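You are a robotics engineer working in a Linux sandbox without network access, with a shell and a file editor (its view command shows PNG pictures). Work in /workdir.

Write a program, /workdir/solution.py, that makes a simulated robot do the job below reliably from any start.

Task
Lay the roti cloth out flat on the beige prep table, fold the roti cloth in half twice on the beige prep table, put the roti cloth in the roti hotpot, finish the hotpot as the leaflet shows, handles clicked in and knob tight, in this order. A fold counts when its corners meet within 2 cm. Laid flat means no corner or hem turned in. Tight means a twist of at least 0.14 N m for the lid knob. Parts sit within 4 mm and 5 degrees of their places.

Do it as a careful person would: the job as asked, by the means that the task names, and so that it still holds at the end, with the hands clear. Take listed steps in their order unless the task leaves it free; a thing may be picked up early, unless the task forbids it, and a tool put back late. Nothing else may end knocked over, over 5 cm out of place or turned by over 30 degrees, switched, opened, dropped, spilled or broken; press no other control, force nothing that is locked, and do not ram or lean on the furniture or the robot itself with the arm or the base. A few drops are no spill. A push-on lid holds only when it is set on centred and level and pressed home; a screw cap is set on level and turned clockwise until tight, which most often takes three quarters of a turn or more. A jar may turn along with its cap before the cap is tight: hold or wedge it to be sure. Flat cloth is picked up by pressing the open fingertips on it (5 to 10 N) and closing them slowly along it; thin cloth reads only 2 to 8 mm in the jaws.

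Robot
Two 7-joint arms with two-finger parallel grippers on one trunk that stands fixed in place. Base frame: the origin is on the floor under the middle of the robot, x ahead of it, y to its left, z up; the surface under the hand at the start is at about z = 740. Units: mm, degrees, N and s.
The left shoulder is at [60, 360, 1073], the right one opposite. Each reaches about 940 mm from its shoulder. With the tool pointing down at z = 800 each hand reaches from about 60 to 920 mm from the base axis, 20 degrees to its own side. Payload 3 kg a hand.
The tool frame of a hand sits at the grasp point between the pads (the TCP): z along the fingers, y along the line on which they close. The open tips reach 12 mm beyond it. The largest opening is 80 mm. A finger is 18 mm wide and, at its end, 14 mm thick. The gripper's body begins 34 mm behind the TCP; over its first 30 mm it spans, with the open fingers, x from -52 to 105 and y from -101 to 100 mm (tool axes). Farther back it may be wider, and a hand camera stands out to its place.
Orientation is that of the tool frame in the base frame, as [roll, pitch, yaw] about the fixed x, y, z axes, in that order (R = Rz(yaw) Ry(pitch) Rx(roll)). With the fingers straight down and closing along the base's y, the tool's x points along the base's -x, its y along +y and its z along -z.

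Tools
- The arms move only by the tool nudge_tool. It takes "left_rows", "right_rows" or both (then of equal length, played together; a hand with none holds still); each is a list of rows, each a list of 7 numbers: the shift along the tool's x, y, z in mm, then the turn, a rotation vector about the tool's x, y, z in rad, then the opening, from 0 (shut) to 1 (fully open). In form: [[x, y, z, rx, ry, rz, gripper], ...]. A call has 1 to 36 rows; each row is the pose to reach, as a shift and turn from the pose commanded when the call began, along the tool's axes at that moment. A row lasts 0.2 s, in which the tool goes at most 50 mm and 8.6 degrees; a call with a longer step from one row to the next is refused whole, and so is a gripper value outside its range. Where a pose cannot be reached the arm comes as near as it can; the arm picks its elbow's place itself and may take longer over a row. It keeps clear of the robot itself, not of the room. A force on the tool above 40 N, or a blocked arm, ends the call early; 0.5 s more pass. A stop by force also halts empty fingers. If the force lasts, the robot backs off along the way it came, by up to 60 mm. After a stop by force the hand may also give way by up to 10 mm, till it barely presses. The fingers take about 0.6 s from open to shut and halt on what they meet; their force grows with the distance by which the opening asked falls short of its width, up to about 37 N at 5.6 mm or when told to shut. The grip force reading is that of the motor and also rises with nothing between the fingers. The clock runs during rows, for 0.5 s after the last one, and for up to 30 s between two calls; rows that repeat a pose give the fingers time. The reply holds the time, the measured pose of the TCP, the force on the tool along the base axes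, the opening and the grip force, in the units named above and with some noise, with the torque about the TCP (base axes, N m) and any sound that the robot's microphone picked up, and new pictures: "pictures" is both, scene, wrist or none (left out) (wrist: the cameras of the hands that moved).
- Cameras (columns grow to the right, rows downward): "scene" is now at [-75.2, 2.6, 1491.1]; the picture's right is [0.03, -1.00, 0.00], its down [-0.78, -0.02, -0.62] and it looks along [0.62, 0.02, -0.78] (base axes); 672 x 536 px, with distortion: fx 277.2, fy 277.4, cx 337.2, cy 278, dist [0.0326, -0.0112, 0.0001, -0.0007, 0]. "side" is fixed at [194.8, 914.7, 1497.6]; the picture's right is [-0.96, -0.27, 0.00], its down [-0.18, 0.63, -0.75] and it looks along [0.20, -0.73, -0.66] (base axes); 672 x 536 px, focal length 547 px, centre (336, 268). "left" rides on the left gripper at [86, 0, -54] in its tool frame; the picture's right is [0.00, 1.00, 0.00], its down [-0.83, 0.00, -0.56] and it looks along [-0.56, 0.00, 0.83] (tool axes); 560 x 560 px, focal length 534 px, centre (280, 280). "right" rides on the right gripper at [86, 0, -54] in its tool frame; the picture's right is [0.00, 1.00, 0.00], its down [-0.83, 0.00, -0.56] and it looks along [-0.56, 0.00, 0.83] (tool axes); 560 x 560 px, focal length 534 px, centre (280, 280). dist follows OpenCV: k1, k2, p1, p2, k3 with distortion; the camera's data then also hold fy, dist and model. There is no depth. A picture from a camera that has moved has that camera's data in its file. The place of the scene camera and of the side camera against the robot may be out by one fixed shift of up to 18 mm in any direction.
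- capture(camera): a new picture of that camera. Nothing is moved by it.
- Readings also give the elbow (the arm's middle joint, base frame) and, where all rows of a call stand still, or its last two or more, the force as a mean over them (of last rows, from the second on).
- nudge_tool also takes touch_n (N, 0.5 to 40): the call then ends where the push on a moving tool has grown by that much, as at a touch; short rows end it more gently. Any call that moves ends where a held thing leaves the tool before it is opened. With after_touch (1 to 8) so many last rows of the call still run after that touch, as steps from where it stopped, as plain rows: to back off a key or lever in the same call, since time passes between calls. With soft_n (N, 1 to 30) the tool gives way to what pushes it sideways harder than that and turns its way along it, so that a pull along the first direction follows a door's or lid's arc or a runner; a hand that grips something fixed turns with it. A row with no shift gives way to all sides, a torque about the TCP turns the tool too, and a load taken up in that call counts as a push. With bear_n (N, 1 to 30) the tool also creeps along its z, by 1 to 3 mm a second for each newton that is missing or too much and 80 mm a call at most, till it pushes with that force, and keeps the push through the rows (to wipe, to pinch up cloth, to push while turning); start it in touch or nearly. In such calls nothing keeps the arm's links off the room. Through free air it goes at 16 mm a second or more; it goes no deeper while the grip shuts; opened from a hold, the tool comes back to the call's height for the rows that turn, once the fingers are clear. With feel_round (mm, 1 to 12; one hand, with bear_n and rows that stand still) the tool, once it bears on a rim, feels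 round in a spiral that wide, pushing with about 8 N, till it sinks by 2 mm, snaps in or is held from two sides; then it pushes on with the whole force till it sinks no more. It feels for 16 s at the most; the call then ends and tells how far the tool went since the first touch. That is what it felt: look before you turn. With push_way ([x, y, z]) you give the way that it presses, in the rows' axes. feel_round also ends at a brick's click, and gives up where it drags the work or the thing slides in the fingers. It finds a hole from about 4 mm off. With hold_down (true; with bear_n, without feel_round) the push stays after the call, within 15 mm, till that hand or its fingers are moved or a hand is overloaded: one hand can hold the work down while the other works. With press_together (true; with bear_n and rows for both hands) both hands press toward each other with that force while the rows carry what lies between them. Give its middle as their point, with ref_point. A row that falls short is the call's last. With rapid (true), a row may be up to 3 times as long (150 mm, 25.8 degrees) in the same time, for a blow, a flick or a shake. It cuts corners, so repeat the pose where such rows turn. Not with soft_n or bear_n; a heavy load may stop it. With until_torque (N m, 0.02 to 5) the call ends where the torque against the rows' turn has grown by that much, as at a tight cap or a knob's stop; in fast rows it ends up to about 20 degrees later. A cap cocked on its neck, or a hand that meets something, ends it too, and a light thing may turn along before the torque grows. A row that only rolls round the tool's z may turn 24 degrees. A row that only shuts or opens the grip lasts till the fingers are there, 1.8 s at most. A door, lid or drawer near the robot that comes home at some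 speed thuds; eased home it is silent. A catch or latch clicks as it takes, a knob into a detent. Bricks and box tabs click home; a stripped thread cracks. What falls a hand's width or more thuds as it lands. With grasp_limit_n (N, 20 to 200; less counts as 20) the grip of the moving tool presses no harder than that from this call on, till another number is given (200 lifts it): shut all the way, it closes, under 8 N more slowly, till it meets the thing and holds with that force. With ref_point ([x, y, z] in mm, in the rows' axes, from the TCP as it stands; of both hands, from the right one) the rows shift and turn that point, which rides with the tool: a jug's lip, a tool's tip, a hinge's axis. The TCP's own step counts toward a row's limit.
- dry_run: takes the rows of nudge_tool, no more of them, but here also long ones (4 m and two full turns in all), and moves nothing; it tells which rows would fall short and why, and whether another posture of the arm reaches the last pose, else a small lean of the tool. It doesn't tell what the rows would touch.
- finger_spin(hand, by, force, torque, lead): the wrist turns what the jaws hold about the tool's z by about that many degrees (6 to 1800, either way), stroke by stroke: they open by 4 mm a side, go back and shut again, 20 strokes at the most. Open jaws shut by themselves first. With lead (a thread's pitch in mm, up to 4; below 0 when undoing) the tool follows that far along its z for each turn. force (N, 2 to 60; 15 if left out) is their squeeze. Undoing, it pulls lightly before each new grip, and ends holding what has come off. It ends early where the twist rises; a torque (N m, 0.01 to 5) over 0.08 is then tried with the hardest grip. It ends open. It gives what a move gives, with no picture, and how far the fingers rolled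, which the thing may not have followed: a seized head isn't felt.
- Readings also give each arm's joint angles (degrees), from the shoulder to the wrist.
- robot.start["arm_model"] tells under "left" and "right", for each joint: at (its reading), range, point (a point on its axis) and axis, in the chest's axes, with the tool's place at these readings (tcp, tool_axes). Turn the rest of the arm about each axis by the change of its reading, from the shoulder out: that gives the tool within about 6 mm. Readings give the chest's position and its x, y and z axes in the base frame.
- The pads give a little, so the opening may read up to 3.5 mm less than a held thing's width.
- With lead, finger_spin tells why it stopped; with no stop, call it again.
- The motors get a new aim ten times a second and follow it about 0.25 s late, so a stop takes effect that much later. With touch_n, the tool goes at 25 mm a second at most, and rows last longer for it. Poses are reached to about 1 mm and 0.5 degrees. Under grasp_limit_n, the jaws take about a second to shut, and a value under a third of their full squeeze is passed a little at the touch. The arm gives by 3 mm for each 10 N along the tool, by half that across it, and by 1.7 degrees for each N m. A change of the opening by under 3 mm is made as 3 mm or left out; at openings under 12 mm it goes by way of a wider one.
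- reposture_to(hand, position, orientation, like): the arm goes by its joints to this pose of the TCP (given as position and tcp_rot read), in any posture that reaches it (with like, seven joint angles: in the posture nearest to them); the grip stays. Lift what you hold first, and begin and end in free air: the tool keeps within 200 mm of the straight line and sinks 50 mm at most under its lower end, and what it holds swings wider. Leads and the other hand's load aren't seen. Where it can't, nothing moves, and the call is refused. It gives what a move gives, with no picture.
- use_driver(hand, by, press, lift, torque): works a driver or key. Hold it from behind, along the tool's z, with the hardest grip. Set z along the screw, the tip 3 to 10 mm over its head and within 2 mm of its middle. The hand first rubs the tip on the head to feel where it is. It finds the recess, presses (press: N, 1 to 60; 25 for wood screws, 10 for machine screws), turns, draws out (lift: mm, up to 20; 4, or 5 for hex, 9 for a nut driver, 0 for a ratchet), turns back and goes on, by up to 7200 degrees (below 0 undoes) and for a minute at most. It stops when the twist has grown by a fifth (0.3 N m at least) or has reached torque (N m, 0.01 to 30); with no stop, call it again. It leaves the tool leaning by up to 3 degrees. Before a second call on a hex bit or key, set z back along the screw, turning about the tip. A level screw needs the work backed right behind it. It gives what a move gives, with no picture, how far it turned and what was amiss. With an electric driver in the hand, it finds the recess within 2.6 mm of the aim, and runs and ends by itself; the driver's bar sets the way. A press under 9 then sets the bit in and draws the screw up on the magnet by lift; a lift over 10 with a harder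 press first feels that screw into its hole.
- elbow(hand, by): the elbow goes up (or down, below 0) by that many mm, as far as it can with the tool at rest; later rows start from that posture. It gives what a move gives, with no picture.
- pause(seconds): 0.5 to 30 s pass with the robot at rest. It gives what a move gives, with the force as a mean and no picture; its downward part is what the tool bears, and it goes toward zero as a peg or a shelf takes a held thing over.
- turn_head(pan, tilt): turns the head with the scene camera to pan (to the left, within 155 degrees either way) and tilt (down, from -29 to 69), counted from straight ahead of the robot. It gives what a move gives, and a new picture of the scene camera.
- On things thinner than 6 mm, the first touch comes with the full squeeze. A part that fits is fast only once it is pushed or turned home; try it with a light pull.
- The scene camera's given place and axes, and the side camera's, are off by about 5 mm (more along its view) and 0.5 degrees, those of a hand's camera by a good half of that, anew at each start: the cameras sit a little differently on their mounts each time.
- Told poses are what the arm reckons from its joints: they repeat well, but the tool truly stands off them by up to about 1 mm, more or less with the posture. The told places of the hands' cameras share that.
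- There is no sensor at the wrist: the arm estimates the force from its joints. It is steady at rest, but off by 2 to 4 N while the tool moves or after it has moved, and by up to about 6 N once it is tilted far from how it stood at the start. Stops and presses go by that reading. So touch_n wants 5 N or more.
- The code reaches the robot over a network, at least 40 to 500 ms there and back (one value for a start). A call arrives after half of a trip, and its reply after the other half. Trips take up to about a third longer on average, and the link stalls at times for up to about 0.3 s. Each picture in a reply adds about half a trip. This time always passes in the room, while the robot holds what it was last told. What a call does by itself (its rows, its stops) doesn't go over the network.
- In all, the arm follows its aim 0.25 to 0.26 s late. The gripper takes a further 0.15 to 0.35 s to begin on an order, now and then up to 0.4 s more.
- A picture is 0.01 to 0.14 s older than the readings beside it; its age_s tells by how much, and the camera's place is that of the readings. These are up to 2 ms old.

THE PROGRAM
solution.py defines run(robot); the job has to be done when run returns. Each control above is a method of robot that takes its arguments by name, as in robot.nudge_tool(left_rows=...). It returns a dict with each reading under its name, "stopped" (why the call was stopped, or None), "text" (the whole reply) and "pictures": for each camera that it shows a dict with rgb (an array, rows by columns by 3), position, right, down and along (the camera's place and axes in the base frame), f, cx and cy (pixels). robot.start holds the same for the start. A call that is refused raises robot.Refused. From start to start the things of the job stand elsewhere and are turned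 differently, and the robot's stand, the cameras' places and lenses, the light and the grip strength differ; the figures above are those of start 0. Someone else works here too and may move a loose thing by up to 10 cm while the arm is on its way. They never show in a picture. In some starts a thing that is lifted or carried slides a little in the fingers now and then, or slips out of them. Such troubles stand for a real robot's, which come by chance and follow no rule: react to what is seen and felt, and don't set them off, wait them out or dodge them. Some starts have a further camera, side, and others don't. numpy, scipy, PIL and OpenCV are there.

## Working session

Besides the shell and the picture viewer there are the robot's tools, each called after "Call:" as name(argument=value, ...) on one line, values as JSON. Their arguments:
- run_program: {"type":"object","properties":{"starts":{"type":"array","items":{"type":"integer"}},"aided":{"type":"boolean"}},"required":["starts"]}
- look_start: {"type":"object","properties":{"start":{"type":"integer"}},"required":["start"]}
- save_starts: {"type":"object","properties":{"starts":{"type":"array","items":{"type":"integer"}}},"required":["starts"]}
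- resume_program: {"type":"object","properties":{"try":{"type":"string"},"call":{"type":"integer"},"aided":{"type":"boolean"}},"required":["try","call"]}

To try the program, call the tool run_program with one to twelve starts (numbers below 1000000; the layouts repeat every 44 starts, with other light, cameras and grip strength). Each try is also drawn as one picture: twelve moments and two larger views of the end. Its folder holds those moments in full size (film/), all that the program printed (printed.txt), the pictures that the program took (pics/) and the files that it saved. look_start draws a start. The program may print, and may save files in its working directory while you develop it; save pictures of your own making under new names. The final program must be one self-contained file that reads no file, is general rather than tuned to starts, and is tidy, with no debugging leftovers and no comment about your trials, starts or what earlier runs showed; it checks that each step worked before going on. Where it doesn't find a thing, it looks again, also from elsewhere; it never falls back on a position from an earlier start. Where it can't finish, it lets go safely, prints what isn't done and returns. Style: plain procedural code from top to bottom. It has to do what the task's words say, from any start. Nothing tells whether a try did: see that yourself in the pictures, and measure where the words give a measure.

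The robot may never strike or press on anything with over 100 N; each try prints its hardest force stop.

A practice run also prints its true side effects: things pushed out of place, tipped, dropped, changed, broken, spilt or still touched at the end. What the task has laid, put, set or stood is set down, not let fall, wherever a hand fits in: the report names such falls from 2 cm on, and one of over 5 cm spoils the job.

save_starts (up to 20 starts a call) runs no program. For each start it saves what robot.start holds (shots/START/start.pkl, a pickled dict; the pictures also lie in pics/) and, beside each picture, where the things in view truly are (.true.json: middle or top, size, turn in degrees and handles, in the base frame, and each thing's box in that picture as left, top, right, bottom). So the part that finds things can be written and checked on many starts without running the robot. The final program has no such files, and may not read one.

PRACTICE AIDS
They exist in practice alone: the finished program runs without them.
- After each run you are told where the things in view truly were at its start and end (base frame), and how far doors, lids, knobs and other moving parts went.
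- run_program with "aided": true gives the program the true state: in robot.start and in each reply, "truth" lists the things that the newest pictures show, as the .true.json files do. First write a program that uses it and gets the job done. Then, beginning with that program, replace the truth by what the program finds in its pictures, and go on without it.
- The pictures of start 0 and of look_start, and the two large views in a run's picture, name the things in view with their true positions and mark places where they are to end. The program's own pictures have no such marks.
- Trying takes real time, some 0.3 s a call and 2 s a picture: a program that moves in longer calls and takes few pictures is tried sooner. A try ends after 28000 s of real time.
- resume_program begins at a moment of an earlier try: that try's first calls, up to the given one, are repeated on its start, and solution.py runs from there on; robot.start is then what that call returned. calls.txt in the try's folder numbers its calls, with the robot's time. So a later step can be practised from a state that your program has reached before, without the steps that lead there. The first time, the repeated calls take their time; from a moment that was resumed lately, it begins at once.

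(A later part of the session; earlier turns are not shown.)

View /workdir/dev/m0.png

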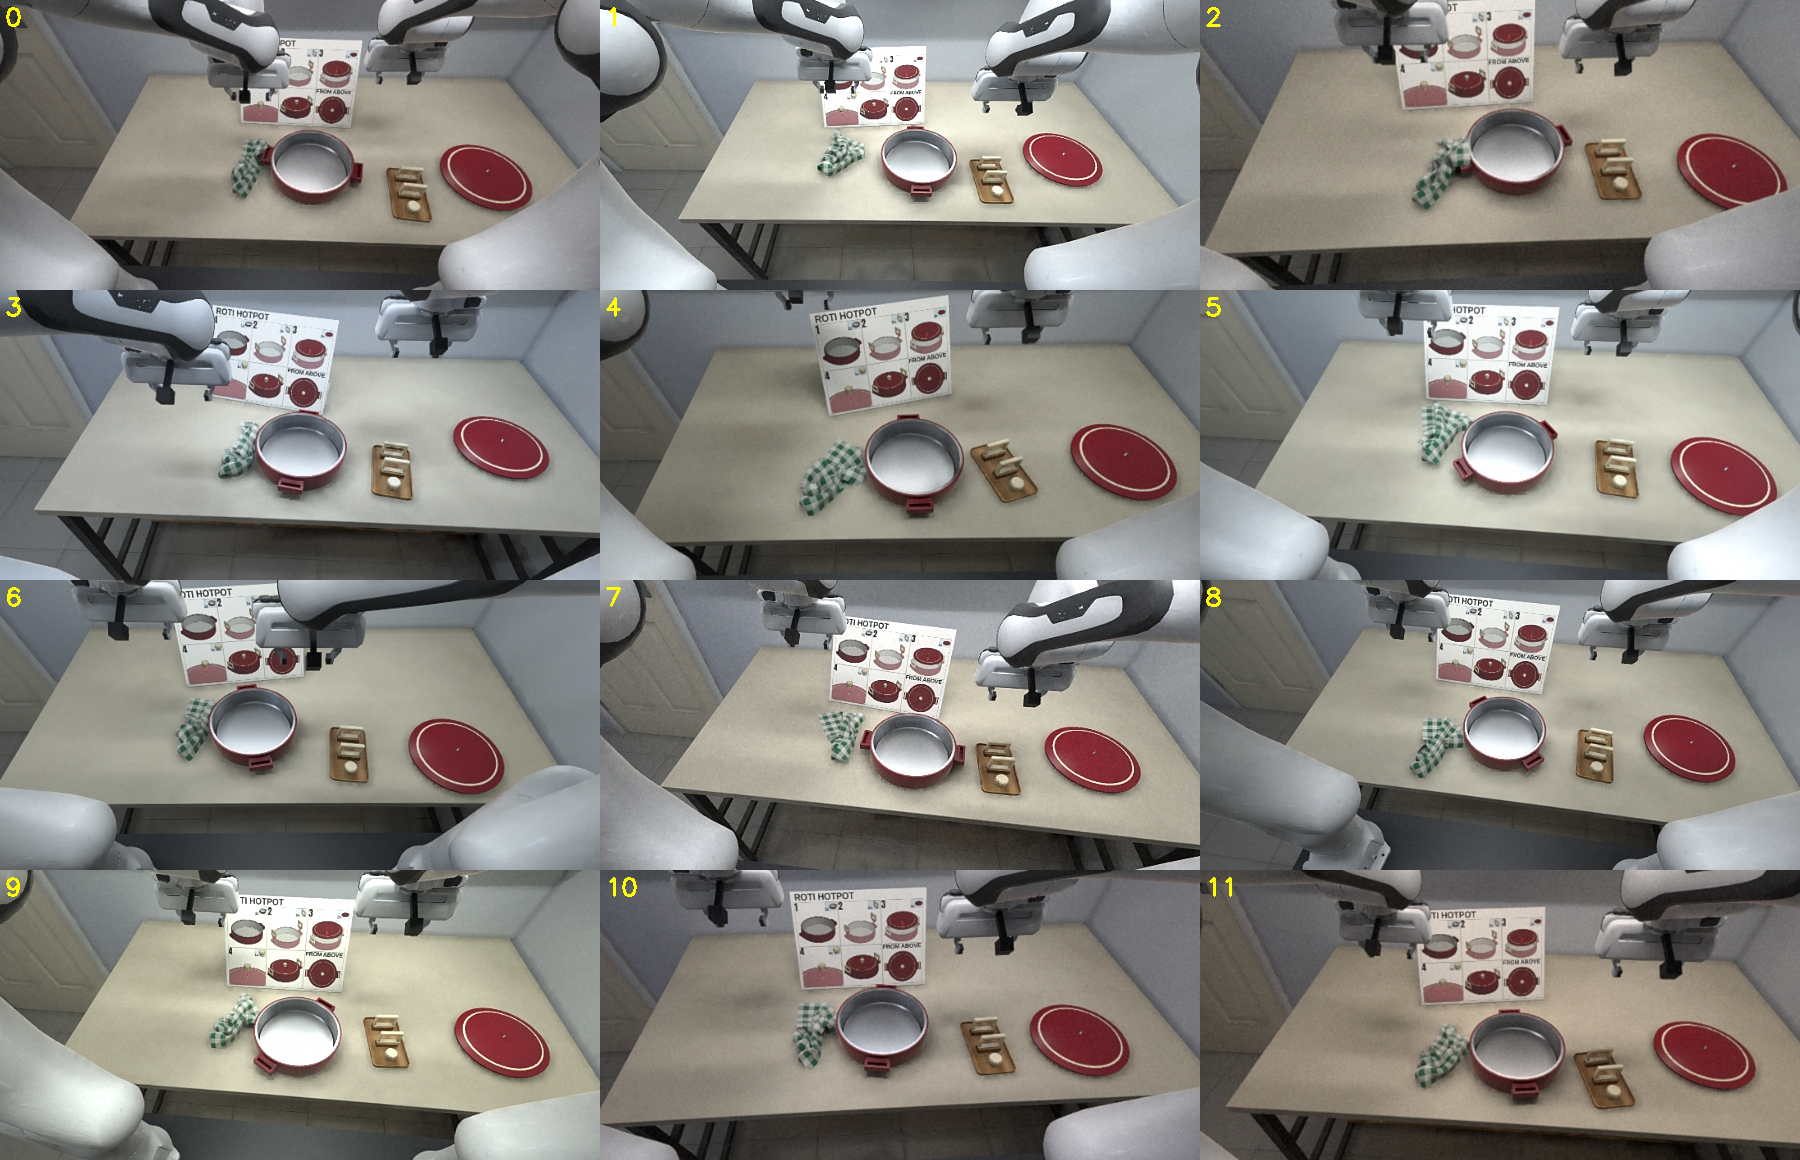

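View /workdir/dev/m12.png

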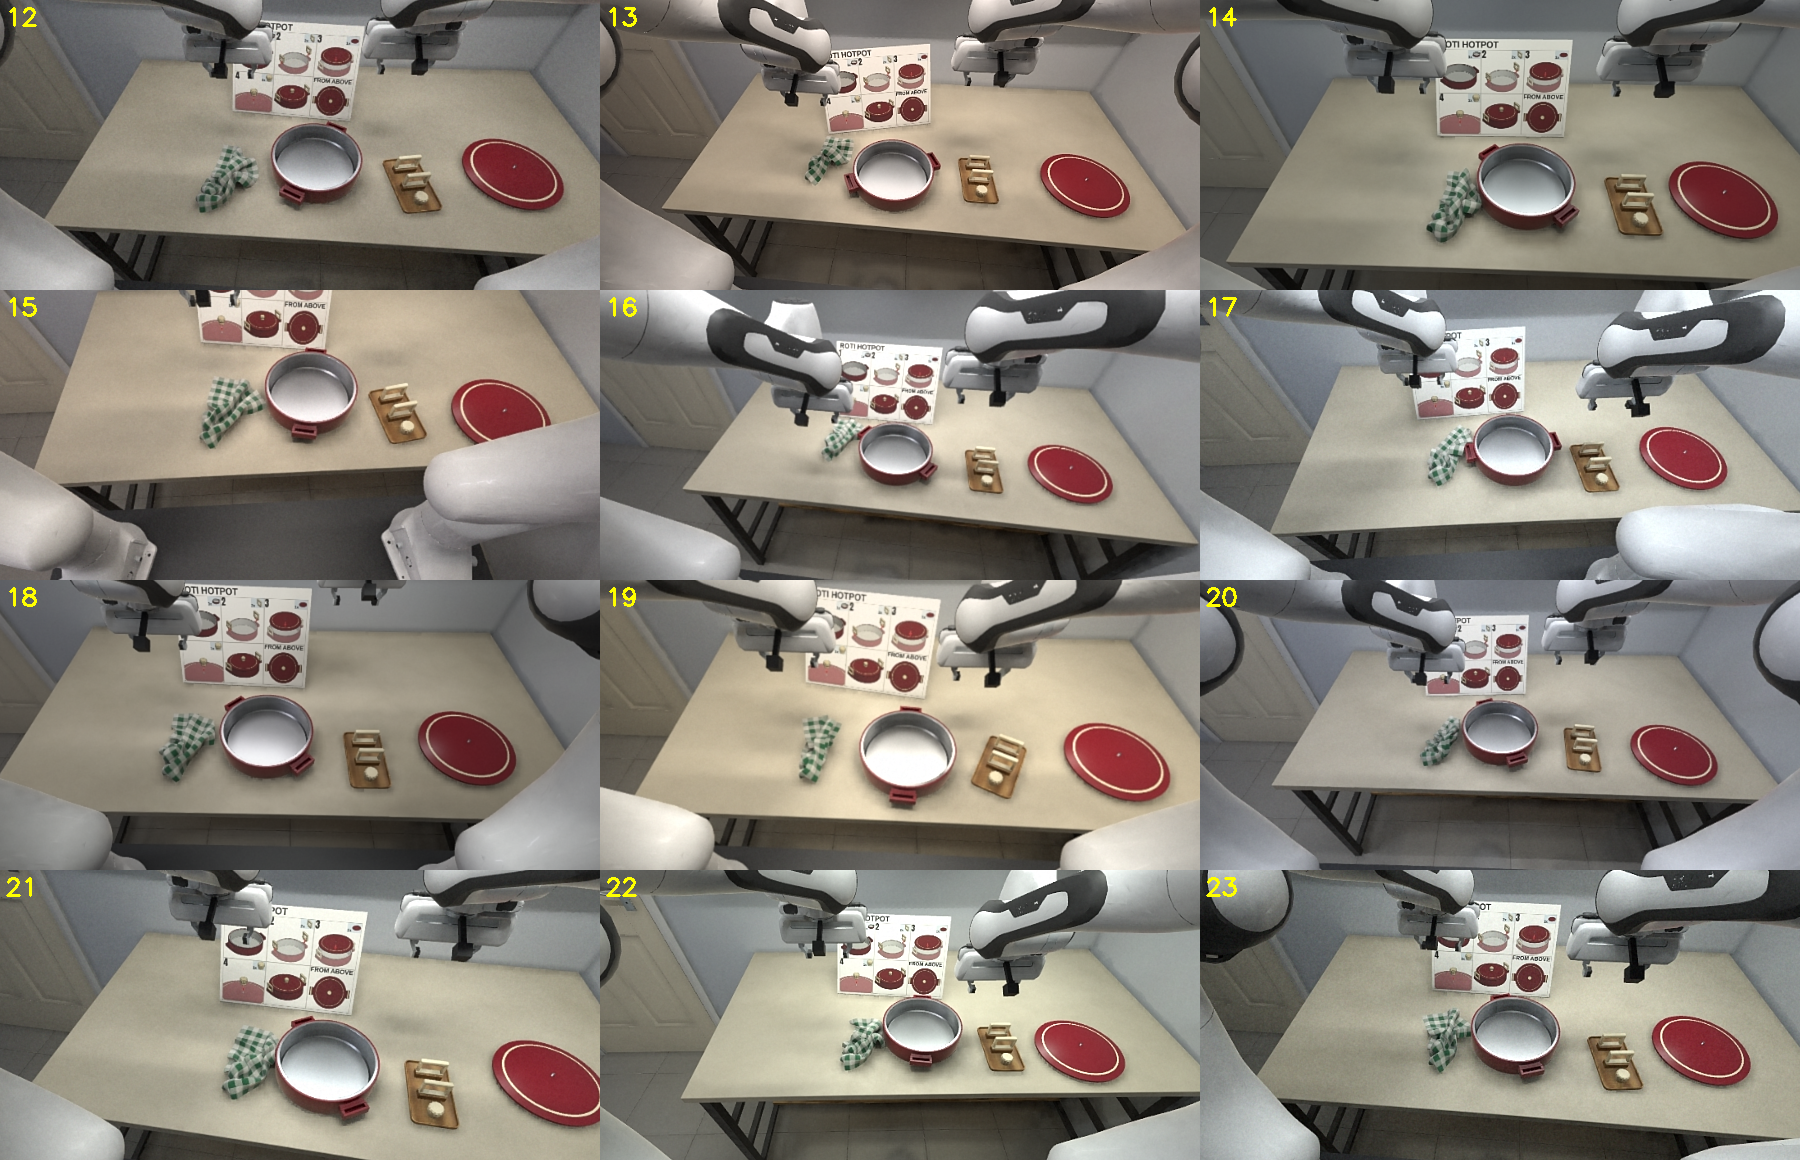

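```bash
cd /workdir; cat > dev/summ2.py <<'E'
import json,glob,pickle,os
for s in range(44):
    if not os.path.exists(f'shots/{s}'): continue
    T={}
    for f in glob.glob(f'shots/{s}/pics/*.true.json'):
        for x in json.load(open(f))['things']:
            T[x['name']+('_t' if 'top' in x else '')]=x
    d=pickle.load(open(f'shots/{s}/start.pkl','rb'))
    def c(n):
        x=T.get(n)
        if x is None: return None
        p=x.get('centre',x.get('top')); return (int(p[0]),int(p[1]),int(x.get('yaw',0)))
    print(s,'side' in d['pictures'],'tab',c('beige prep table_t'),T['beige prep table_t']['top'][2],T['beige prep table_t']['size'],'cl',c('roti cloth')[:2],'pot',c('roti hotpot'),'tray',c('handle tray'),'lid',c('hotpot lid')[:2],'leaf',c('hotpot leaflet'),int(d['pictures']['scene']['f']),int(d['pictures']['left']['f']), set(T)-{'beige prep table_t','roti cloth','roti hotpot','roti hotpot_t','handle tray','hotpot lid','hotpot leaflet','lid knob','hotpot handle'} or '')
E
python3 dev/summ2.py
```

```text
0 True tab (645, -180, -90) 740.0 [1580.0, 780.0] cl (502, 112) pot (487, -90, 168) tray (410, -390, -96) lid (488, -652) leaf (807, -46, -92) 277 533 
1 True tab (745, -180, -90) 740.0 [1580.0, 780.0] cl (619, 146) pot (572, -145, -91) tray (506, -397, -90) lid (613, -685) leaf (888, 20, -85) 265 533 
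2 True tab (645, -180, -90) 740.0 [1580.0, 780.0] cl (456, 64) pot (498, -133, -164) tray (445, -400, -90) lid (427, -714) leaf (811, -6, -87) 327 533 
3 True tab (795, -130, -90) 740.0 [1580.0, 780.0] cl (624, 142) pot (611, -30, -100) tray (568, -298, -99) lid (685, -647) leaf None 328 533 
4 True tab (645, -180, -90) 740.0 [1580.0, 780.0] cl (416, 126) pot (454, -100, 91) tray (442, -351, -72) lid (473, -692) leaf (803, -31, -76) 320 533 {'mould tray'}
5 True tab (645, -130, -90) 740.0 [1580.0, 780.0] cl (552, 181) pot (472, -30, -146) tray (458, -350, -97) lid (459, -643) leaf (804, 44, -90) 302 533 
6 True tab (645, -30, -90) 740.0 [1580.0, 780.0] cl (505, 249) pot (486, 68, 100) tray (403, -219, -96) lid (400, -535) leaf (809, 116, -83) 291 533 
7 True tab (745, -80, -90) 740.0 [1580.0, 780.0] cl (613, 219) pot (547, -14, -6) tray (529, -279, -89) lid (605, -573) leaf (853, 91, -98) 295 533 
8 True tab (645, -80, -90) 740.0 [1580.0, 780.0] cl (398, 225) pot (469, 8, 131) tray (442, -291, -97) lid (517, -590) leaf (806, 83, -94) 268 533 
9 True tab (645, -80, -90) 740.0 [1580.0, 780.0] cl (486, 201) pot (432, -3, -126) tray (456, -285, -86) lid (489, -641) leaf (754, 54, -90) 279 533 
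10 True tab (695, -130, -90) 740.0 [1580.0, 780.0] cl (548, 149) pot (540, -53, -99) tray (472, -352, -87) lid (486, -624) leaf None 316 533 
11 True tab (795, -130, -90) 740.0 [1580.0, 780.0] cl (599, 141) pot (607, -68, -82) tray (552, -307, -79) lid (667, -611) leaf (952, 53, -81) 342 533 
12 True tab (695, -130, -90) 740.0 [1580.0, 780.0] cl (462, 198) pot (531, -64, 64) tray (488, -343, -80) lid (551, -644) leaf (859, 13, -94) 306 533 
13 True tab (745, -80, -90) 740.0 [1580.0, 780.0] cl (597, 242) pot (525, 4, -156) tray (553, -286, -89) lid (570, -635) leaf (877, 91, -75) 274 533 
14 True tab (695, -180, -90) 740.0 [1580.0, 780.0] cl (462, 83) pot (531, -106, 132) tray (495, -400, -90) lid (530, -650) leaf None 336 533 
15 True tab (645, -180, -90) 740.0 [1580.0, 780.0] cl (447, 116) pot (485, -134, 78) tray (416, -385, -81) lid (392, -677) leaf (811, -12, -98) 297 533 
16 True tab (795, -80, -90) 740.0 [1580.0, 780.0] cl (696, 237) pot (617, 20, 145) tray (596, -298, -90) lid (625, -594) leaf None 269 533 
17 True tab (645, -230, -90) 740.0 [1580.0, 780.0] cl (489, 65) pot (491, -150, -173) tray (426, -417, -88) lid (454, -727) leaf (787, -11, -86) 265 533 
18 True tab (645, -30, -90) 740.0 [1580.0, 780.0] cl (453, 283) pot (474, 43, 133) tray (418, -243, -89) lid (470, -539) leaf (809, 129, -92) 307 533 
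19 True tab (645, -130, -90) 740.0 [1580.0, 780.0] cl (466, 204) pot (434, -55, -95) tray (422, -319, -116) lid (457, -641) leaf (809, 74, -99) 309 533 
20 True tab (795, -130, -90) 740.0 [1580.0, 780.0] cl (582, 149) pot (620, -54, 111) tray (574, -343, -95) lid (565, -646) leaf (957, 45, -86) 274 533 
21 True tab (645, -80, -90) 740.0 [1580.0, 780.0] cl (458, 168) pot (467, -30, 120) tray (445, -300, -90) lid (533, -606) leaf (788, 112, -90) 338 533 
22 True tab (795, -230, -90) 740.0 [1580.0, 780.0] cl (590, 42) pot (631, -157, -98) tray (568, -416, -91) lid (558, -669) leaf None 290 533 Traceback (most recent call last):
  File "/workdir/dev/summ2.py", line 13, in <module>
    print(s,'side' in d['pictures'],'tab',c('beige prep table_t'),T['beige prep table_t']['top'][2],T['beige prep table_t']['size'],'cl',c('roti cloth')[:2],'pot',c('roti hotpot'),'tray',c('handle tray'),'lid',c('hotpot lid')[:2],'leaf',c('hotpot leaflet'),int(d['pictures']['scene']['f']),int(d['pictures']['left']['f']), set(T)-{'beige prep table_t','roti cloth','roti hotpot','roti hotpot_t','handle tray','hotpot lid','hotpot leaflet','lid knob','hotpot handle'} or '')
                                                                  ~^^^^^^^^^^^^^^^^^^^^^^
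KeyError: 'beige prep table_t'
```

```bash
cd /workdir; sed -i "s/,T\['beige prep table_t'\]\['top'\]\[2\],T\['beige prep table_t'\]\['size'\]//" dev/summ2.py; python3 dev/summ2.py | tail -17
cat > dev/lib0.py <<'E'
import numpy as np, cv2, pickle, time
from scipy.spatial.transform import Rotation as Rot

class S: pass
def unit(v):
    v=np.asarray(v,float); return v/np.linalg.norm(v)
def note(r):
    for k,v in r.items():
        if k not in('pictures','text'): S.last[k]=v
    return r
def begin(robot):
    S.robot=robot; S.last={}; note(robot.start); S.grip={h:S.last[h+'_finger_gap']/80 if S.last[h+'_grasp_force']<3 else 0 for h in('left','right')}; S.n=0
def pose(h):
    return np.array(S.last[h+'_position'],float), Rot.from_euler('xyz',S.last[h+'_tcp_rot'],degrees=True).as_matrix()
def down(yaw=0,tilt=0):
    # yaw 0: camera on the robot's side; tilt>0: the fingers lean back so that the camera looks more steeply down
    return Rot.from_euler('z',yaw,degrees=True).as_matrix()@Rot.from_euler('y',tilt,degrees=True).as_matrix()@np.diag([-1.,1,-1])
CAM=np.array([86,0,-54.])
def cam_pose(target,dist,yaw=0,tilt=34):
    R=down(yaw,tilt); a=R@np.array([-.5616,0,.8274])
    return np.asarray(target,float)-a*dist-R@CAM,R
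def go(step=40,turn=7.5,hold=0,**kw):
    paths={h:kw.pop(h) for h in('left','right') if h in kw}
    seq={h:[] for h in paths}
    cur={h:pose(h)+(S.grip[h],) for h in paths}
    for h in paths:
        if isinstance(paths[h],tuple): paths[h]=[paths[h]]
    for i in range(max(len(p) for p in paths.values())):
        tg={}
        n=1
        for h in paths:
            w=paths[h][min(i,len(paths[h])-1)]
            p=np.asarray(w[0],float) if w[0] is not None else cur[h][0]
            R=w[1] if len(w)>1 and w[1] is not None else cur[h][1]
            g=w[2] if len(w)>2 else cur[h][2]
            rv=Rot.from_matrix(cur[h][1].T@R).as_rotvec()
            tg[h]=(p,R,g,rv)
            n=max(n,int(np.ceil(np.linalg.norm(p-cur[h][0])/step)),int(np.ceil(np.degrees(np.linalg.norm(rv))/turn)))
        for h in paths:
            p,R,g,rv=tg[h]; p0,R0,g0=cur[h]
            for k in range(1,n+1):
                seq[h].append((p0+(p-p0)*k/n,R0@Rot.from_rotvec(rv*k/n).as_matrix(),g0+(g-g0)*k/n))
            cur[h]=(p,R,g)
    for h in paths: seq[h]+=[seq[h][-1]]*hold
    N=len(next(iter(seq.values())))
    base={h:pose(h) for h in paths}
    for a in range(0,N,36):
        rows={}
        for h in paths:
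            p0,R0=base[h]
            rows[h+'_rows']=[[*map(float,R0.T@(p-p0)),*map(float,Rot.from_matrix(R0.T@R).as_rotvec()),float(np.clip(g,0,1))] for p,R,g in seq[h][a:a+36]]
            base[h]=seq[h][a:a+36][-1][:2]; S.grip[h]=seq[h][a:a+36][-1][2]
        r=note(S.robot.nudge_tool(**rows,**kw))
        if r['stopped']:
            print('stopped:',r['stopped']); break
    for h in paths:
        e=np.linalg.norm(pose(h)[0]-cur[h][0])
        if e>3: print(h,'off by',round(e,1),pose(h)[0],cur[h][0])
    return r
def snap(c,name=None):
    r=note(S.robot.capture(camera=c)); p=r['pictures'][c]
    S.n+=1
    pickle.dump({'pic':p,'truth':r.get('truth'),'last':dict(S.last)},open(f'{S.n:02d}_{name or c}.pkl','wb'))
    return p
def truth(name,key='centre'):
    return [t for t in S.last['truth'] if t['name']==name and key in t]
E
cat > dev/e1.py <<'E'
def run(robot):
    begin(robot)
    print(robot.start['truth'])
    t0=time.time()
    go(left=([450,450,1080],down(0)),right=([560,-46,1080],down(0,-15)))
    snap('right','leaf')
    go(right=cam_pose([807,40,920],230,0,-10)); snap('right','leaf1')
    go(right=cam_pose([807,-130,920],230,0,-10)); snap('right','leaf2')
    go(right=cam_pose([780,-60,820],230,0,-10)); snap('right','leaf3')
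    go(right=cam_pose([420,-390,770],330,0,34)); snap('right','tray_top')
    go(right=cam_pose([420,-390,770],220,0,0)); snap('right','tray_ob')
    go(right=cam_pose([420,-390,770],240,90,0)); r=snap('right','tray_side')
    go(right=cam_pose([488,-652,760],330,0,34)); snap('right','lid_top')
    go(right=cam_pose([488,-652,760],230,0,-10)); snap('right','lid_ob')
    go(right=cam_pose([487,-90,800],400,0,34)); snap('right','pot_top')
    go(right=cam_pose([455,-235,790],200,0,34)); snap('right','slot_top')
    go(right=cam_pose([455,-235,790],220,78,0)); snap('right','slot_ob')
    go(right=([500,-400,1080],down(0)),left=cam_pose([500,130,750],400,0,34)); snap('left','cloth')
    snap('scene')
    print(S.last)
E
cat dev/lib0.py dev/e1.py > solution.py
```

```text
23 True tab None cl (531, 155) pot (548, -54, 108) tray (491, -349, -83) lid (563, -615) leaf (855, 30, -90) 309 533 
24 True tab (745, -180, -90) cl (560, 74) pot (588, -93, -32) tray (538, -400, -94) lid (603, -690) leaf (914, -20, -90) 318 533 
25 True tab (645, -130, -90) cl (500, 176) pot (474, -60, 58) tray (405, -356, -94) lid (532, -637) leaf (793, 13, -90) 316 533 
26 True tab (745, -130, -90) cl (572, 200) pot (541, -89, -96) tray (547, -315, -92) lid (528, -631) leaf (875, 14, -90) 285 533 
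27 True tab (695, -130, -90) cl (463, 150) pot (539, -95, -80) tray (491, -353, -96) lid (485, -627) leaf (859, 72, -95) 318 533 
28 True tab (695, -80, -90) cl (484, 236) pot (502, -6, -166) tray (458, -279, -79) lid (455, -542) leaf (829, 67, -79) 261 533 
29 True tab (695, -230, -90) cl (490, 109) pot (567, -166, -91) tray (476, -403, -88) lid (501, -714) leaf (843, -47, -90) 259 533 
30 True tab (695, -80, -90) cl (517, 200) pot (453, -4, 58) tray (461, -295, -97) lid (460, -595) leaf (853, 91, -82) 318 533 
31 True tab (645, -180, -90) cl (516, 111) pot (488, -104, 8) tray (438, -373, -99) lid (495, -682) leaf (810, -64, -93) 263 533 
32 True tab (795, -130, -90) cl (697, 165) pot (667, -51, -86) tray (602, -323, -83) lid (585, -628) leaf None 293 533 
33 True tab None cl (645, 76) pot (631, -113, -132) tray (589, -405, -88) lid (660, -676) leaf None 335 533 
34 True tab (645, -30, -90) cl (438, 228) pot (485, 61, 133) tray (408, -252, -89) lid (503, -521) leaf (813, 127, -92) 306 533 
35 True tab (695, -180, -90) cl (534, 112) pot (546, -131, 76) tray (489, -392, -92) lid (579, -736) leaf (862, 8, -87) 290 533 
36 True tab (745, -180, -90) cl (602, 103) pot (526, -117, 118) tray (523, -391, -94) lid (613, -673) leaf (876, -28, -97) 323 533 
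37 True tab (745, -180, -90) cl (534, 114) pot (504, -86, -121) tray (513, -402, -86) lid (645, -679) leaf None 305 533 
38 True tab (695, -80, -90) cl (502, 194) pot (527, -1, 62) tray (481, -291, -95) lid (550, -531) leaf (856, 67, -89) 297 533 
39 True tab (695, -130, -90) cl (529, 172) pot (499, -34, 157) tray (497, -327, -90) lid (571, -613) leaf (857, 47, -79) 302 533 
```

Call:
run_program(starts=[0], aided=true)

```text
start 0: the program ran to its end; ended at 46 s after 27 calls; force stops 0; side effects: none; picture: runs/004_start0/film.png
truly, at the start (base frame, mm): roti cloth middle [502.0, 112.0, 754.0], its own corners [[405.0, 108.0, 741.0], [485.0, 157.0, 741.0], [635.0, 146.0, 741.0], [540.0, 54.0, 803.0]], 29% lying open; beige prep table top [645.0, -180.0, 740.0], turned -90.0 degrees; roti hotpot top [487.0, -90.0, 752.0], turned 168.0 degrees; roti hotpot middle [487.0, -90.0, 775.0], turned 168.0 degrees; hotpot lid middle [488.0, -652.0, 758.0], turned 89.0 degrees; lid knob middle [350.0, -384.0, 758.0], turned -96.0 degrees; hotpot handle middle [398.0, -389.0, 778.0], turned -96.0 degrees; hotpot handle middle [462.0, -395.0, 778.0], turned -96.0 degrees; handle tray middle [410.0, -390.0, 750.0], turned -96.0 degrees; hotpot leaflet middle [807.0, -46.0, 873.0], turned -92.0 degrees
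truly, at the end (base frame, mm): roti cloth middle [502.0, 112.0, 754.0], its own corners [[405.0, 108.0, 741.0], [485.0, 157.0, 741.0], [635.0, 146.0, 741.0], [540.0, 54.0, 803.0]], 29% lying open; beige prep table top [645.0, -180.0, 740.0], turned -90.0 degrees; roti hotpot top [487.0, -90.0, 752.0], turned 168.0 degrees; roti hotpot middle [487.0, -90.0, 775.0], turned 168.0 degrees; hotpot lid middle [488.0, -652.0, 758.0], turned 89.0 degrees; lid knob middle [350.0, -384.0, 758.0], turned -96.0 degrees; hotpot handle middle [398.0, -389.0, 778.0], turned -96.0 degrees; hotpot handle middle [462.0, -395.0, 778.0], turned -96.0 degrees; handle tray middle [410.0, -390.0, 750.0], turned -96.0 degrees; hotpot leaflet middle [807.0, -46.0, 873.0], turned -92.0 degrees
ilt': 0, 'foot_top_z': [740.0, 810.0]}, {'name': 'hotpot lid', 'centre': [488.0, -652.0, 758.0], 'size': [264.0, 264.0, 36.0], 'yaw': 89.0, 'tilt': 0, 'foot_top_z': [740.0, 776.0]}, {'name': 'lid knob', 'centre': [350.0, -384.0, 758.0], 'size': [36.0, 36.0, 29.0], 'yaw': -96.0, 'tilt': 0, 'foot_top_z': [744.0, 773.0]}, {'name': 'hotpot handle', 'centre': [398.0, -389.0, 778.0], 'size': [68.0, 14.0, 62.0], 'yaw': -96.0, 'tilt': 0, 'foot_top_z': [747.0, 809.0]}, {'name': 'hotpot handle', 'centre': [462.0, -395.0, 778.0], 'size': [68.0, 14.0, 62.0], 'yaw': -96.0, 'tilt': 0, 'foot_top_z': [747.0, 809.0]}, {'name': 'handle tray', 'centre': [410.0, -390.0, 750.0], 'size': [110.0, 190.0, 21.0], 'yaw': -96.0, 'tilt': 0, 'foot_top_z': [740.0, 761.0]}, {'name': 'hotpot leaflet', 'centre': [807.0, -46.0, 873.0], 'size': [420.0, 193.0, 265.0], 'yaw': -92.0, 'tilt': 0, 'foot_top_z': [740.0, 1005.0]}], 'arm_model': {'left': {'at': [24.28, 1.76, 5.68, 124.69, -0.22, 53.59, 30.14], 'range': [[-164.0, 164.0], [-99.0, 99.0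], [-164.0, 164.0], [6.0, 174.0], [-164.0, 164.0], [-33.0, 179.0], [-209.0, 119.0]], 'point': [[60.0, 360.0, 0.0], [60.0, 360.0, 0.0], [68.8, 356.0, 315.9], [140.3, 314.8, 313.3], [450.1, 135.7, 151.6], [450.1, 135.7, 151.6], [526.2, 91.6, 44.5]], 'axis': [[0.0, 0.0, -1.0], [0.4112, 0.9116, 0.0], [-0.028, 0.0126, -0.9995], [0.4994, 0.8664, -0.003], [-0.6961, 0.4033, 0.594], [0.5014, 0.8652, 0.0001], [0.0005, -0.0003, 1.0]], 'slides': [False, False, False, False, False, False, False], 'tcp': [526.2, 91.6, -55.5], 'tool_axes': [[-1.0, -0.0008, 0.0005], [-0.0008, 1.0, 0.0003], [-0.0005, 0.0003, -1.0]]}, 'right': {'at': [5.7, 5.47, -1.04, 120.73, 0.19, 53.86, 4.54], 'range': [[-164.0, 164.0], [-99.0, 99.0], [-164.0, 164.0], [6.0, 174.0], [-164.0, 164.0], [-33.0, 179.0], [-209.0, 119.0]], 'point': [[60.0, -360.0, 0.0], [60.0, -360.0, 0.0], [90.0, -357.0, 314.6], [171.9, -350.3, 306.7], [529.3, -321.5, 146.4], [529.3, -321.5, 146.4], [616.9, -314.4, 39.3]], 'axis': [[0.0, 0.0, 1.0], [-0.0993, 0.9951, 0.0], [0.0949, 0.0095, 0.9954], [-0.0813, 0.9967, -0.0017], [0.8043, 0.0646, -0.5907], [-0.0794, 0.9968, 0.001], [-0.0012, 0.0009, -1.0]], 'slides': [False, False, False, False, False, False, False], 'tcp': [616.7, -314.3, -60.7], 'tool_axes': [[-1.0, -0.0002, 0.0012], [-0.0002, 1.0, 0.0009], [-0.0012, 0.0009, -1.0]]}}, "left joints allow a turn about the tool's z of": [230.0, -100.0], "right joints allow a turn about the tool's z of": [130.0, -210.0], 'taken': ''}
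```

```bash
cd /workdir; ls runs/004_start0 runs/004_start0/*/; cat runs/004_start0/calls.txt | cut -c1-200; grep -v "^\[{\|^{" runs/004_start0/printed.txt | cut -c1-300
cat > dev/mont.py <<'E'
import sys,cv2,numpy as np,pickle,os
def load(f):
    if f.endswith('.pkl'): return pickle.load(open(f,'rb'))['pic']['rgb'][:,:,::-1].copy()
    return cv2.imread(f)
def mont(fs,out,cols=3,size=560):
    ims=[]
    for f in fs:
        im=load(f); s=size/max(im.shape[:2]); im=cv2.resize(im,None,fx=s,fy=s,interpolation=cv2.INTER_AREA if s<1 else cv2.INTER_CUBIC)
        c=np.zeros((size,size,3),np.uint8); c[:im.shape[0],:im.shape[1]]=im
        cv2.putText(c,os.path.basename(f)[:-4],(4,14),0,0.5,(0,255,255),1); ims.append(c)
    while len(ims)%cols: ims.append(np.zeros_like(ims[0]))
    cv2.imwrite(out,np.vstack([np.hstack(ims[i:i+cols]) for i in range(0,len(ims),cols)]))
if __name__=='__main__':
    mont(sys.argv[3:],'/workdir/dev/v.png',int(sys.argv[1]),int(sys.argv[2]))
E
python3 dev/mont.py 2 700 runs/004_start0/0[1-4]*.pkl
```

```text
runs/004_start0:
01_leaf.pkl
02_leaf1.pkl
03_leaf2.pkl
04_leaf3.pkl
05_tray_top.pkl
06_tray_ob.pkl
07_tray_side.pkl
08_lid_top.pkl
09_lid_ob.pkl
10_pot_top.pkl
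11_slot_top.pkl
12_slot_ob.pkl
13_cloth.pkl
14_scene.pkl
calls.txt
film
film.png
pics
printed.txt
solution.py

runs/004_start0/film/:
00_0s.png
01_7s.png
02_7s.png
03_12s.png
04_18s.png
05_26s.png
06_26s.png
07_34s.png
08_41s.png
09_46s.png
10_46s.png
11_46s.png

runs/004_start0/pics/:
000_left.json
000_left.png
000_right.json
000_right.png
000_scene.json
000_scene.png
000_side.json
000_side.png
002_right.json
002_right.png
005_right.json
005_right.png
007_right.json
007_right.png
010_right.json
010_right.png
012_right.json
012_right.png
015_right.json
015_right.png
017_right.json
017_right.png
020_right.json
020_right.png
022_right.json
022_right.png
025_right.json
025_right.png
027_right.json
027_right.png
030_right.json
030_right.png
032_left.json
032_left.png
033_scene.json
033_scene.png
1 3.5 s nudge_tool
2 3.8 s capture
3 6.7 s nudge_tool
4 7.0 s capture
5 9.7 s nudge_tool
6 10.0 s capture
7 11.9 s nudge_tool
8 12.2 s capture
9 15.4 s nudge_tool
10 15.8 s capture
11 17.7 s nudge_tool
12 18.0 s capture
13 21.7 s nudge_tool
14 22.1 s capture
15 25.8 s nudge_tool
16 26.1 s capture
17 28.3 s nudge_tool
18 28.7 s capture
19 33.6 s nudge_tool
20 33.9 s capture
21 37.1 s nudge_tool
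22 37.5 s capture
23 40.8 s nudge_tool
24 41.1 s capture
25 45.0 s nudge_tool
26 45.3 s capture
27 45.8 s capture
```

View /workdir/dev/v.png

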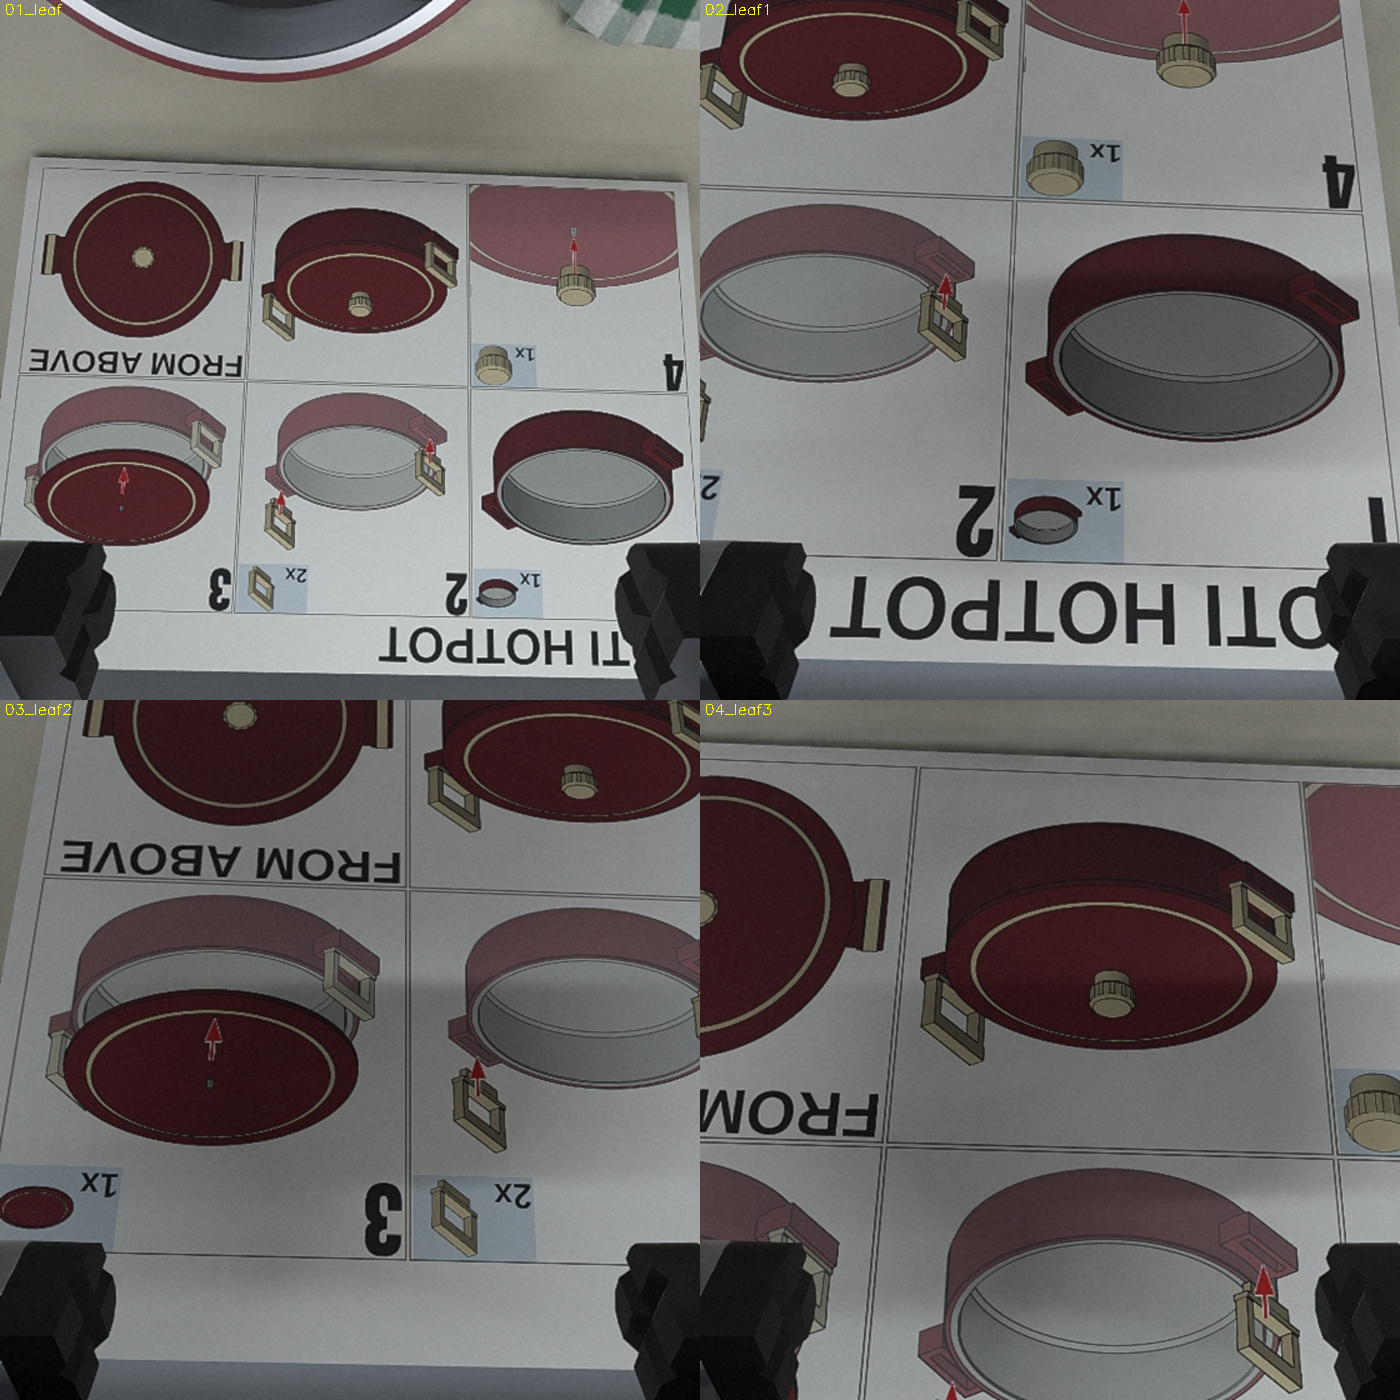

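```bash
cd /workdir; python3 dev/mont.py 3 600 runs/004_start0/0[5-9]*.pkl runs/004_start0/1[0-3]*.pkl
```

```text
(no output)
```

View /workdir/dev/v.png

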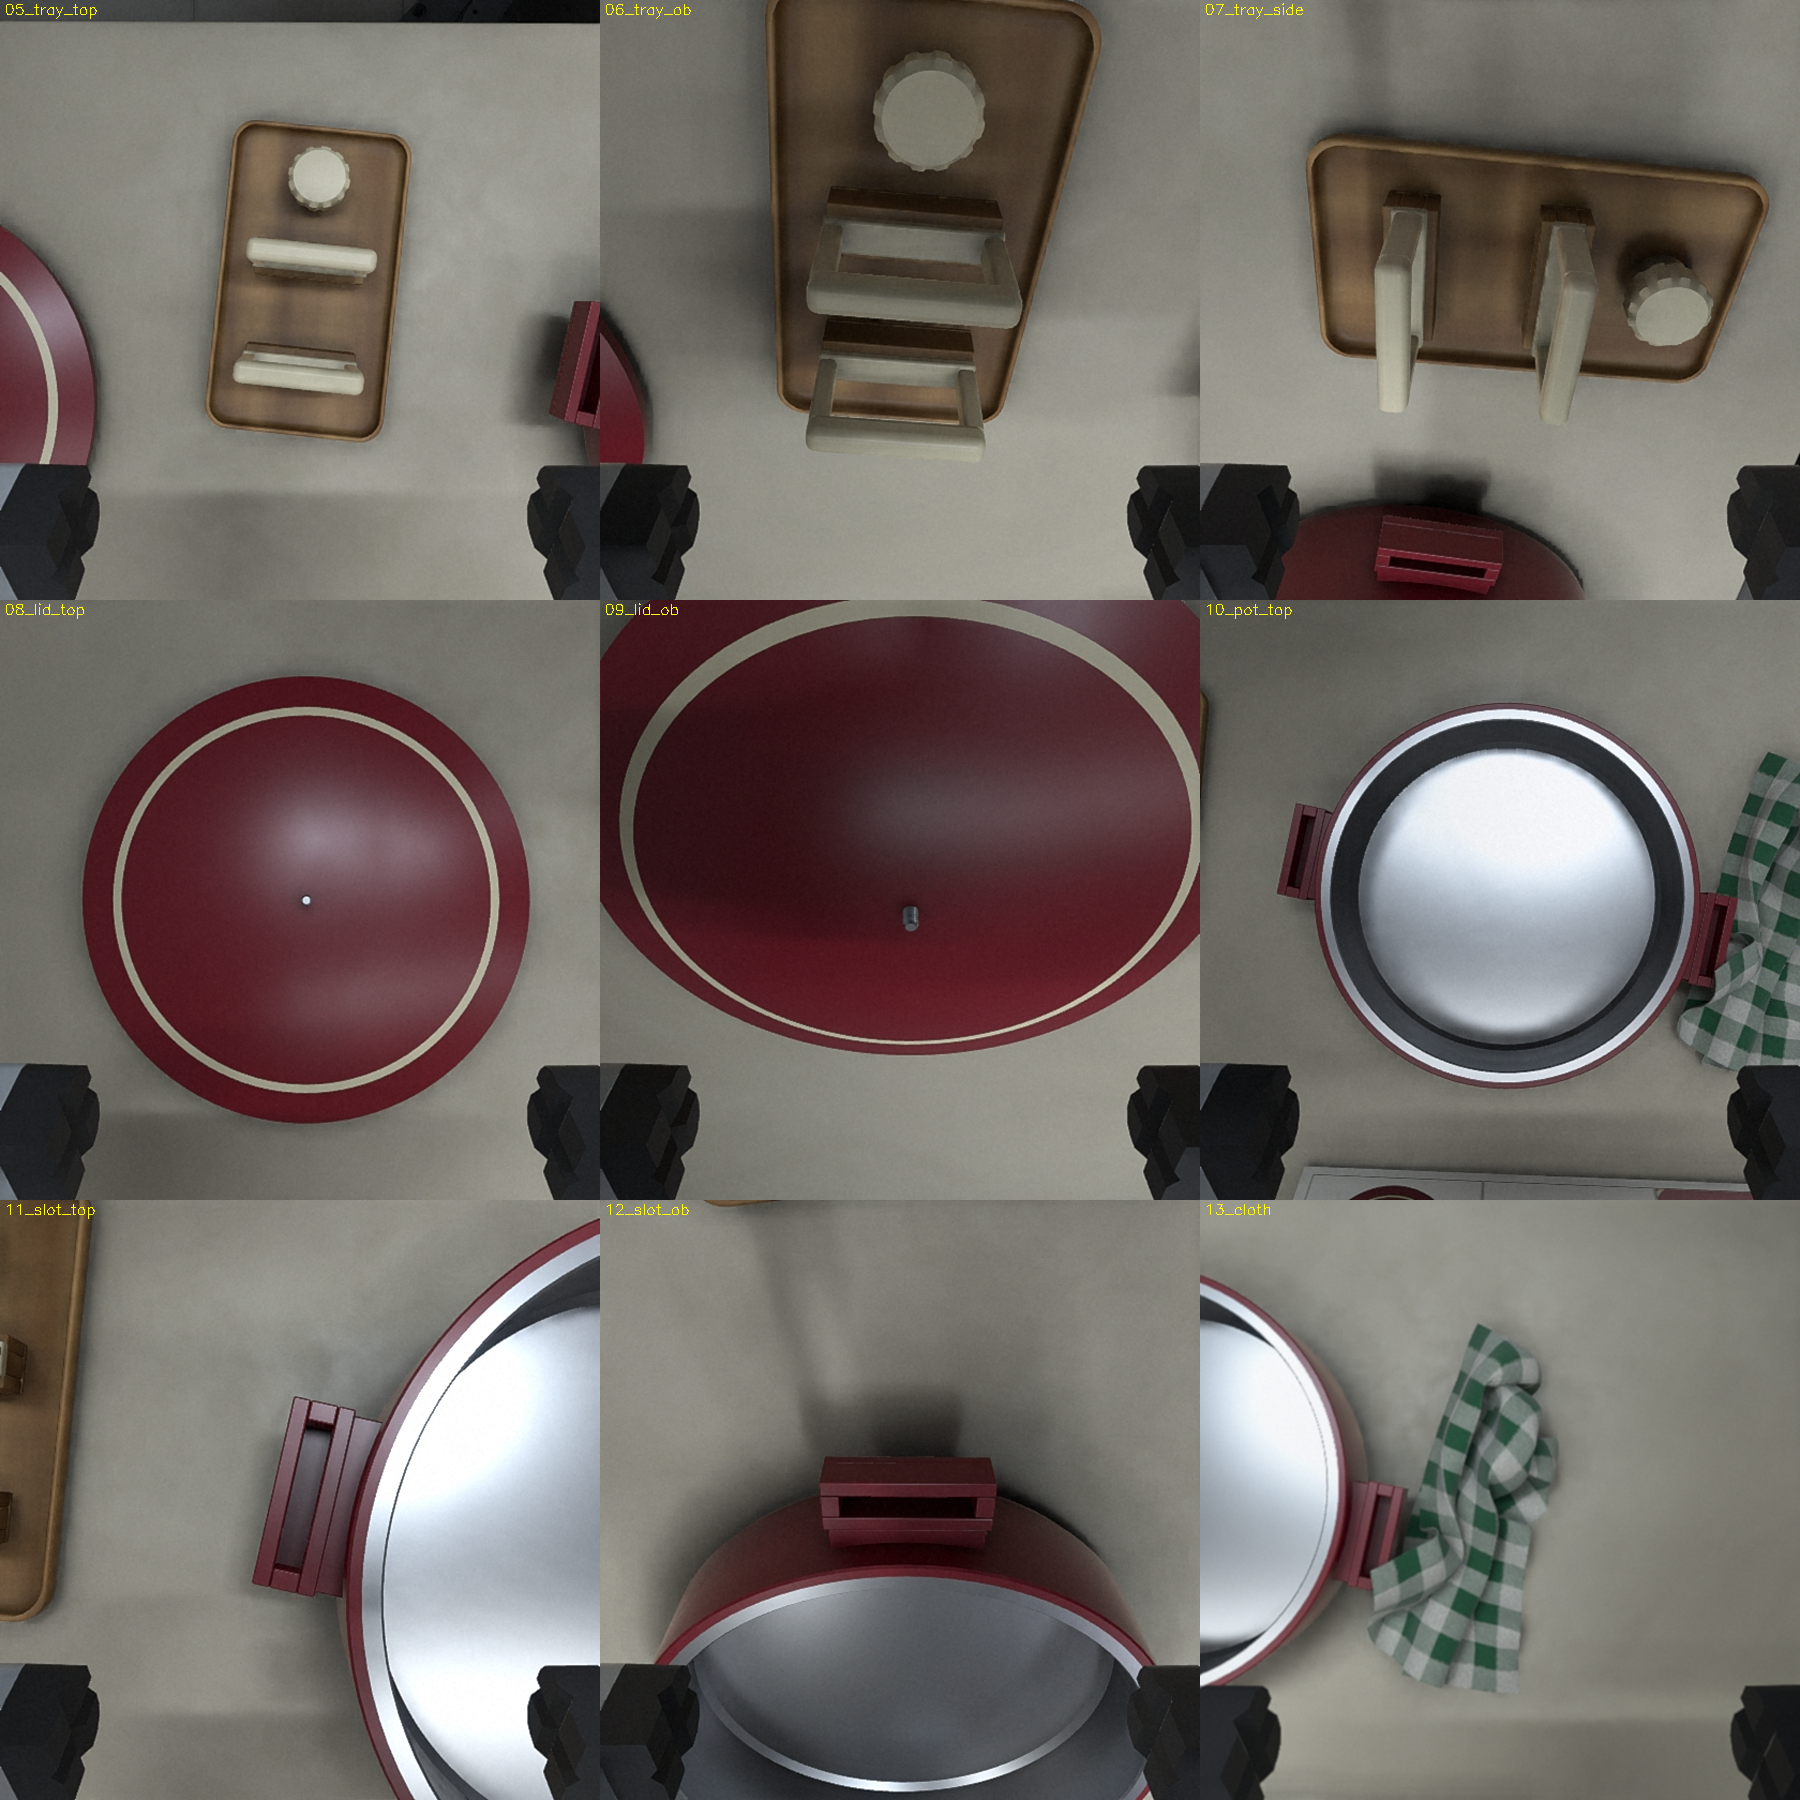

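```bash
cd /workdir; cat >> dev/lib0.py <<'E'
def rel(h,rows,**kw):
    r=note(S.robot.nudge_tool(**{h+'_rows':[[float(x) for x in w] for w in rows]},**kw)); S.grip[h]=rows[-1][6]
    return r
def st(h,tag=''):
    print(f"{tag} t={S.last['time_s']} pos={S.last[h+'_position']} rot={S.last[h+'_tcp_rot']} F={S.last[h+'_ft_force']} T={S.last[h+'_torque']} gap={S.last[h+'_finger_gap']} gf={S.last[h+'_grasp_force']} stop={S.last['stopped']}")
def cl(tag=''):
    t=truth('roti cloth')
    if t: t=t[0]; print(tag,'cloth',{k:v for k,v in t.items() if k not in('name','box','corners')})
    return t
def pinch(h,xy,yaw,gap=40,z=755,n=8,bear=7):
    R=down(yaw); g=gap/80
    go(**{h:[([xy[0],xy[1],max(pose(h)[0][2],830)],R,g),([xy[0],xy[1],z+12],R,g)]})
    st(h,'above')
    r=rel(h,[[0,0,0,0,0,0,g]]*4+[[0,0,0,0,0,0,g*(1-(k+1)/n)] for k in range(n)]+[[0,0,0,0,0,0,0]]*2,bear_n=bear)
    st(h,'pinched'); print(r['text'][:0])
E
cat > dev/e2.py <<'E'
def run(robot):
    begin(robot)
    cl('start')
    pinch('left',[620,135],0,40,752)
    snap('left','pinched')
    p,R=pose('left')
    go(left=(p+[0,0,60],R),step=15); st('left','lift'); snap('left','lift')
    go(left=[(p+[-50,50,200],R),([520,330,1130],R)],right=cam_pose([520,330,960],480,90,-45),step=30); st('left','hang')
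    snap('right','hang'); cl('hang'); snap('scene'); snap('side'); snap('left')
    robot.pause(seconds=2); snap('right','hang2'); cl('hang2')
    go(left=[([480,330,1040],R),([700,330,790],R),([720,330,756],R)],step=20); st('left','laid')
    go(left=[(None,None,.5)],hold=2); go(left=cam_pose([570,330,740],480,0,34)); snap('left','laid'); cl('laid')
    print(S.last['text'] if 'text' in S.last else '')
E
cat dev/lib0.py dev/e2.py > solution.py
```

```text
(no output)
```

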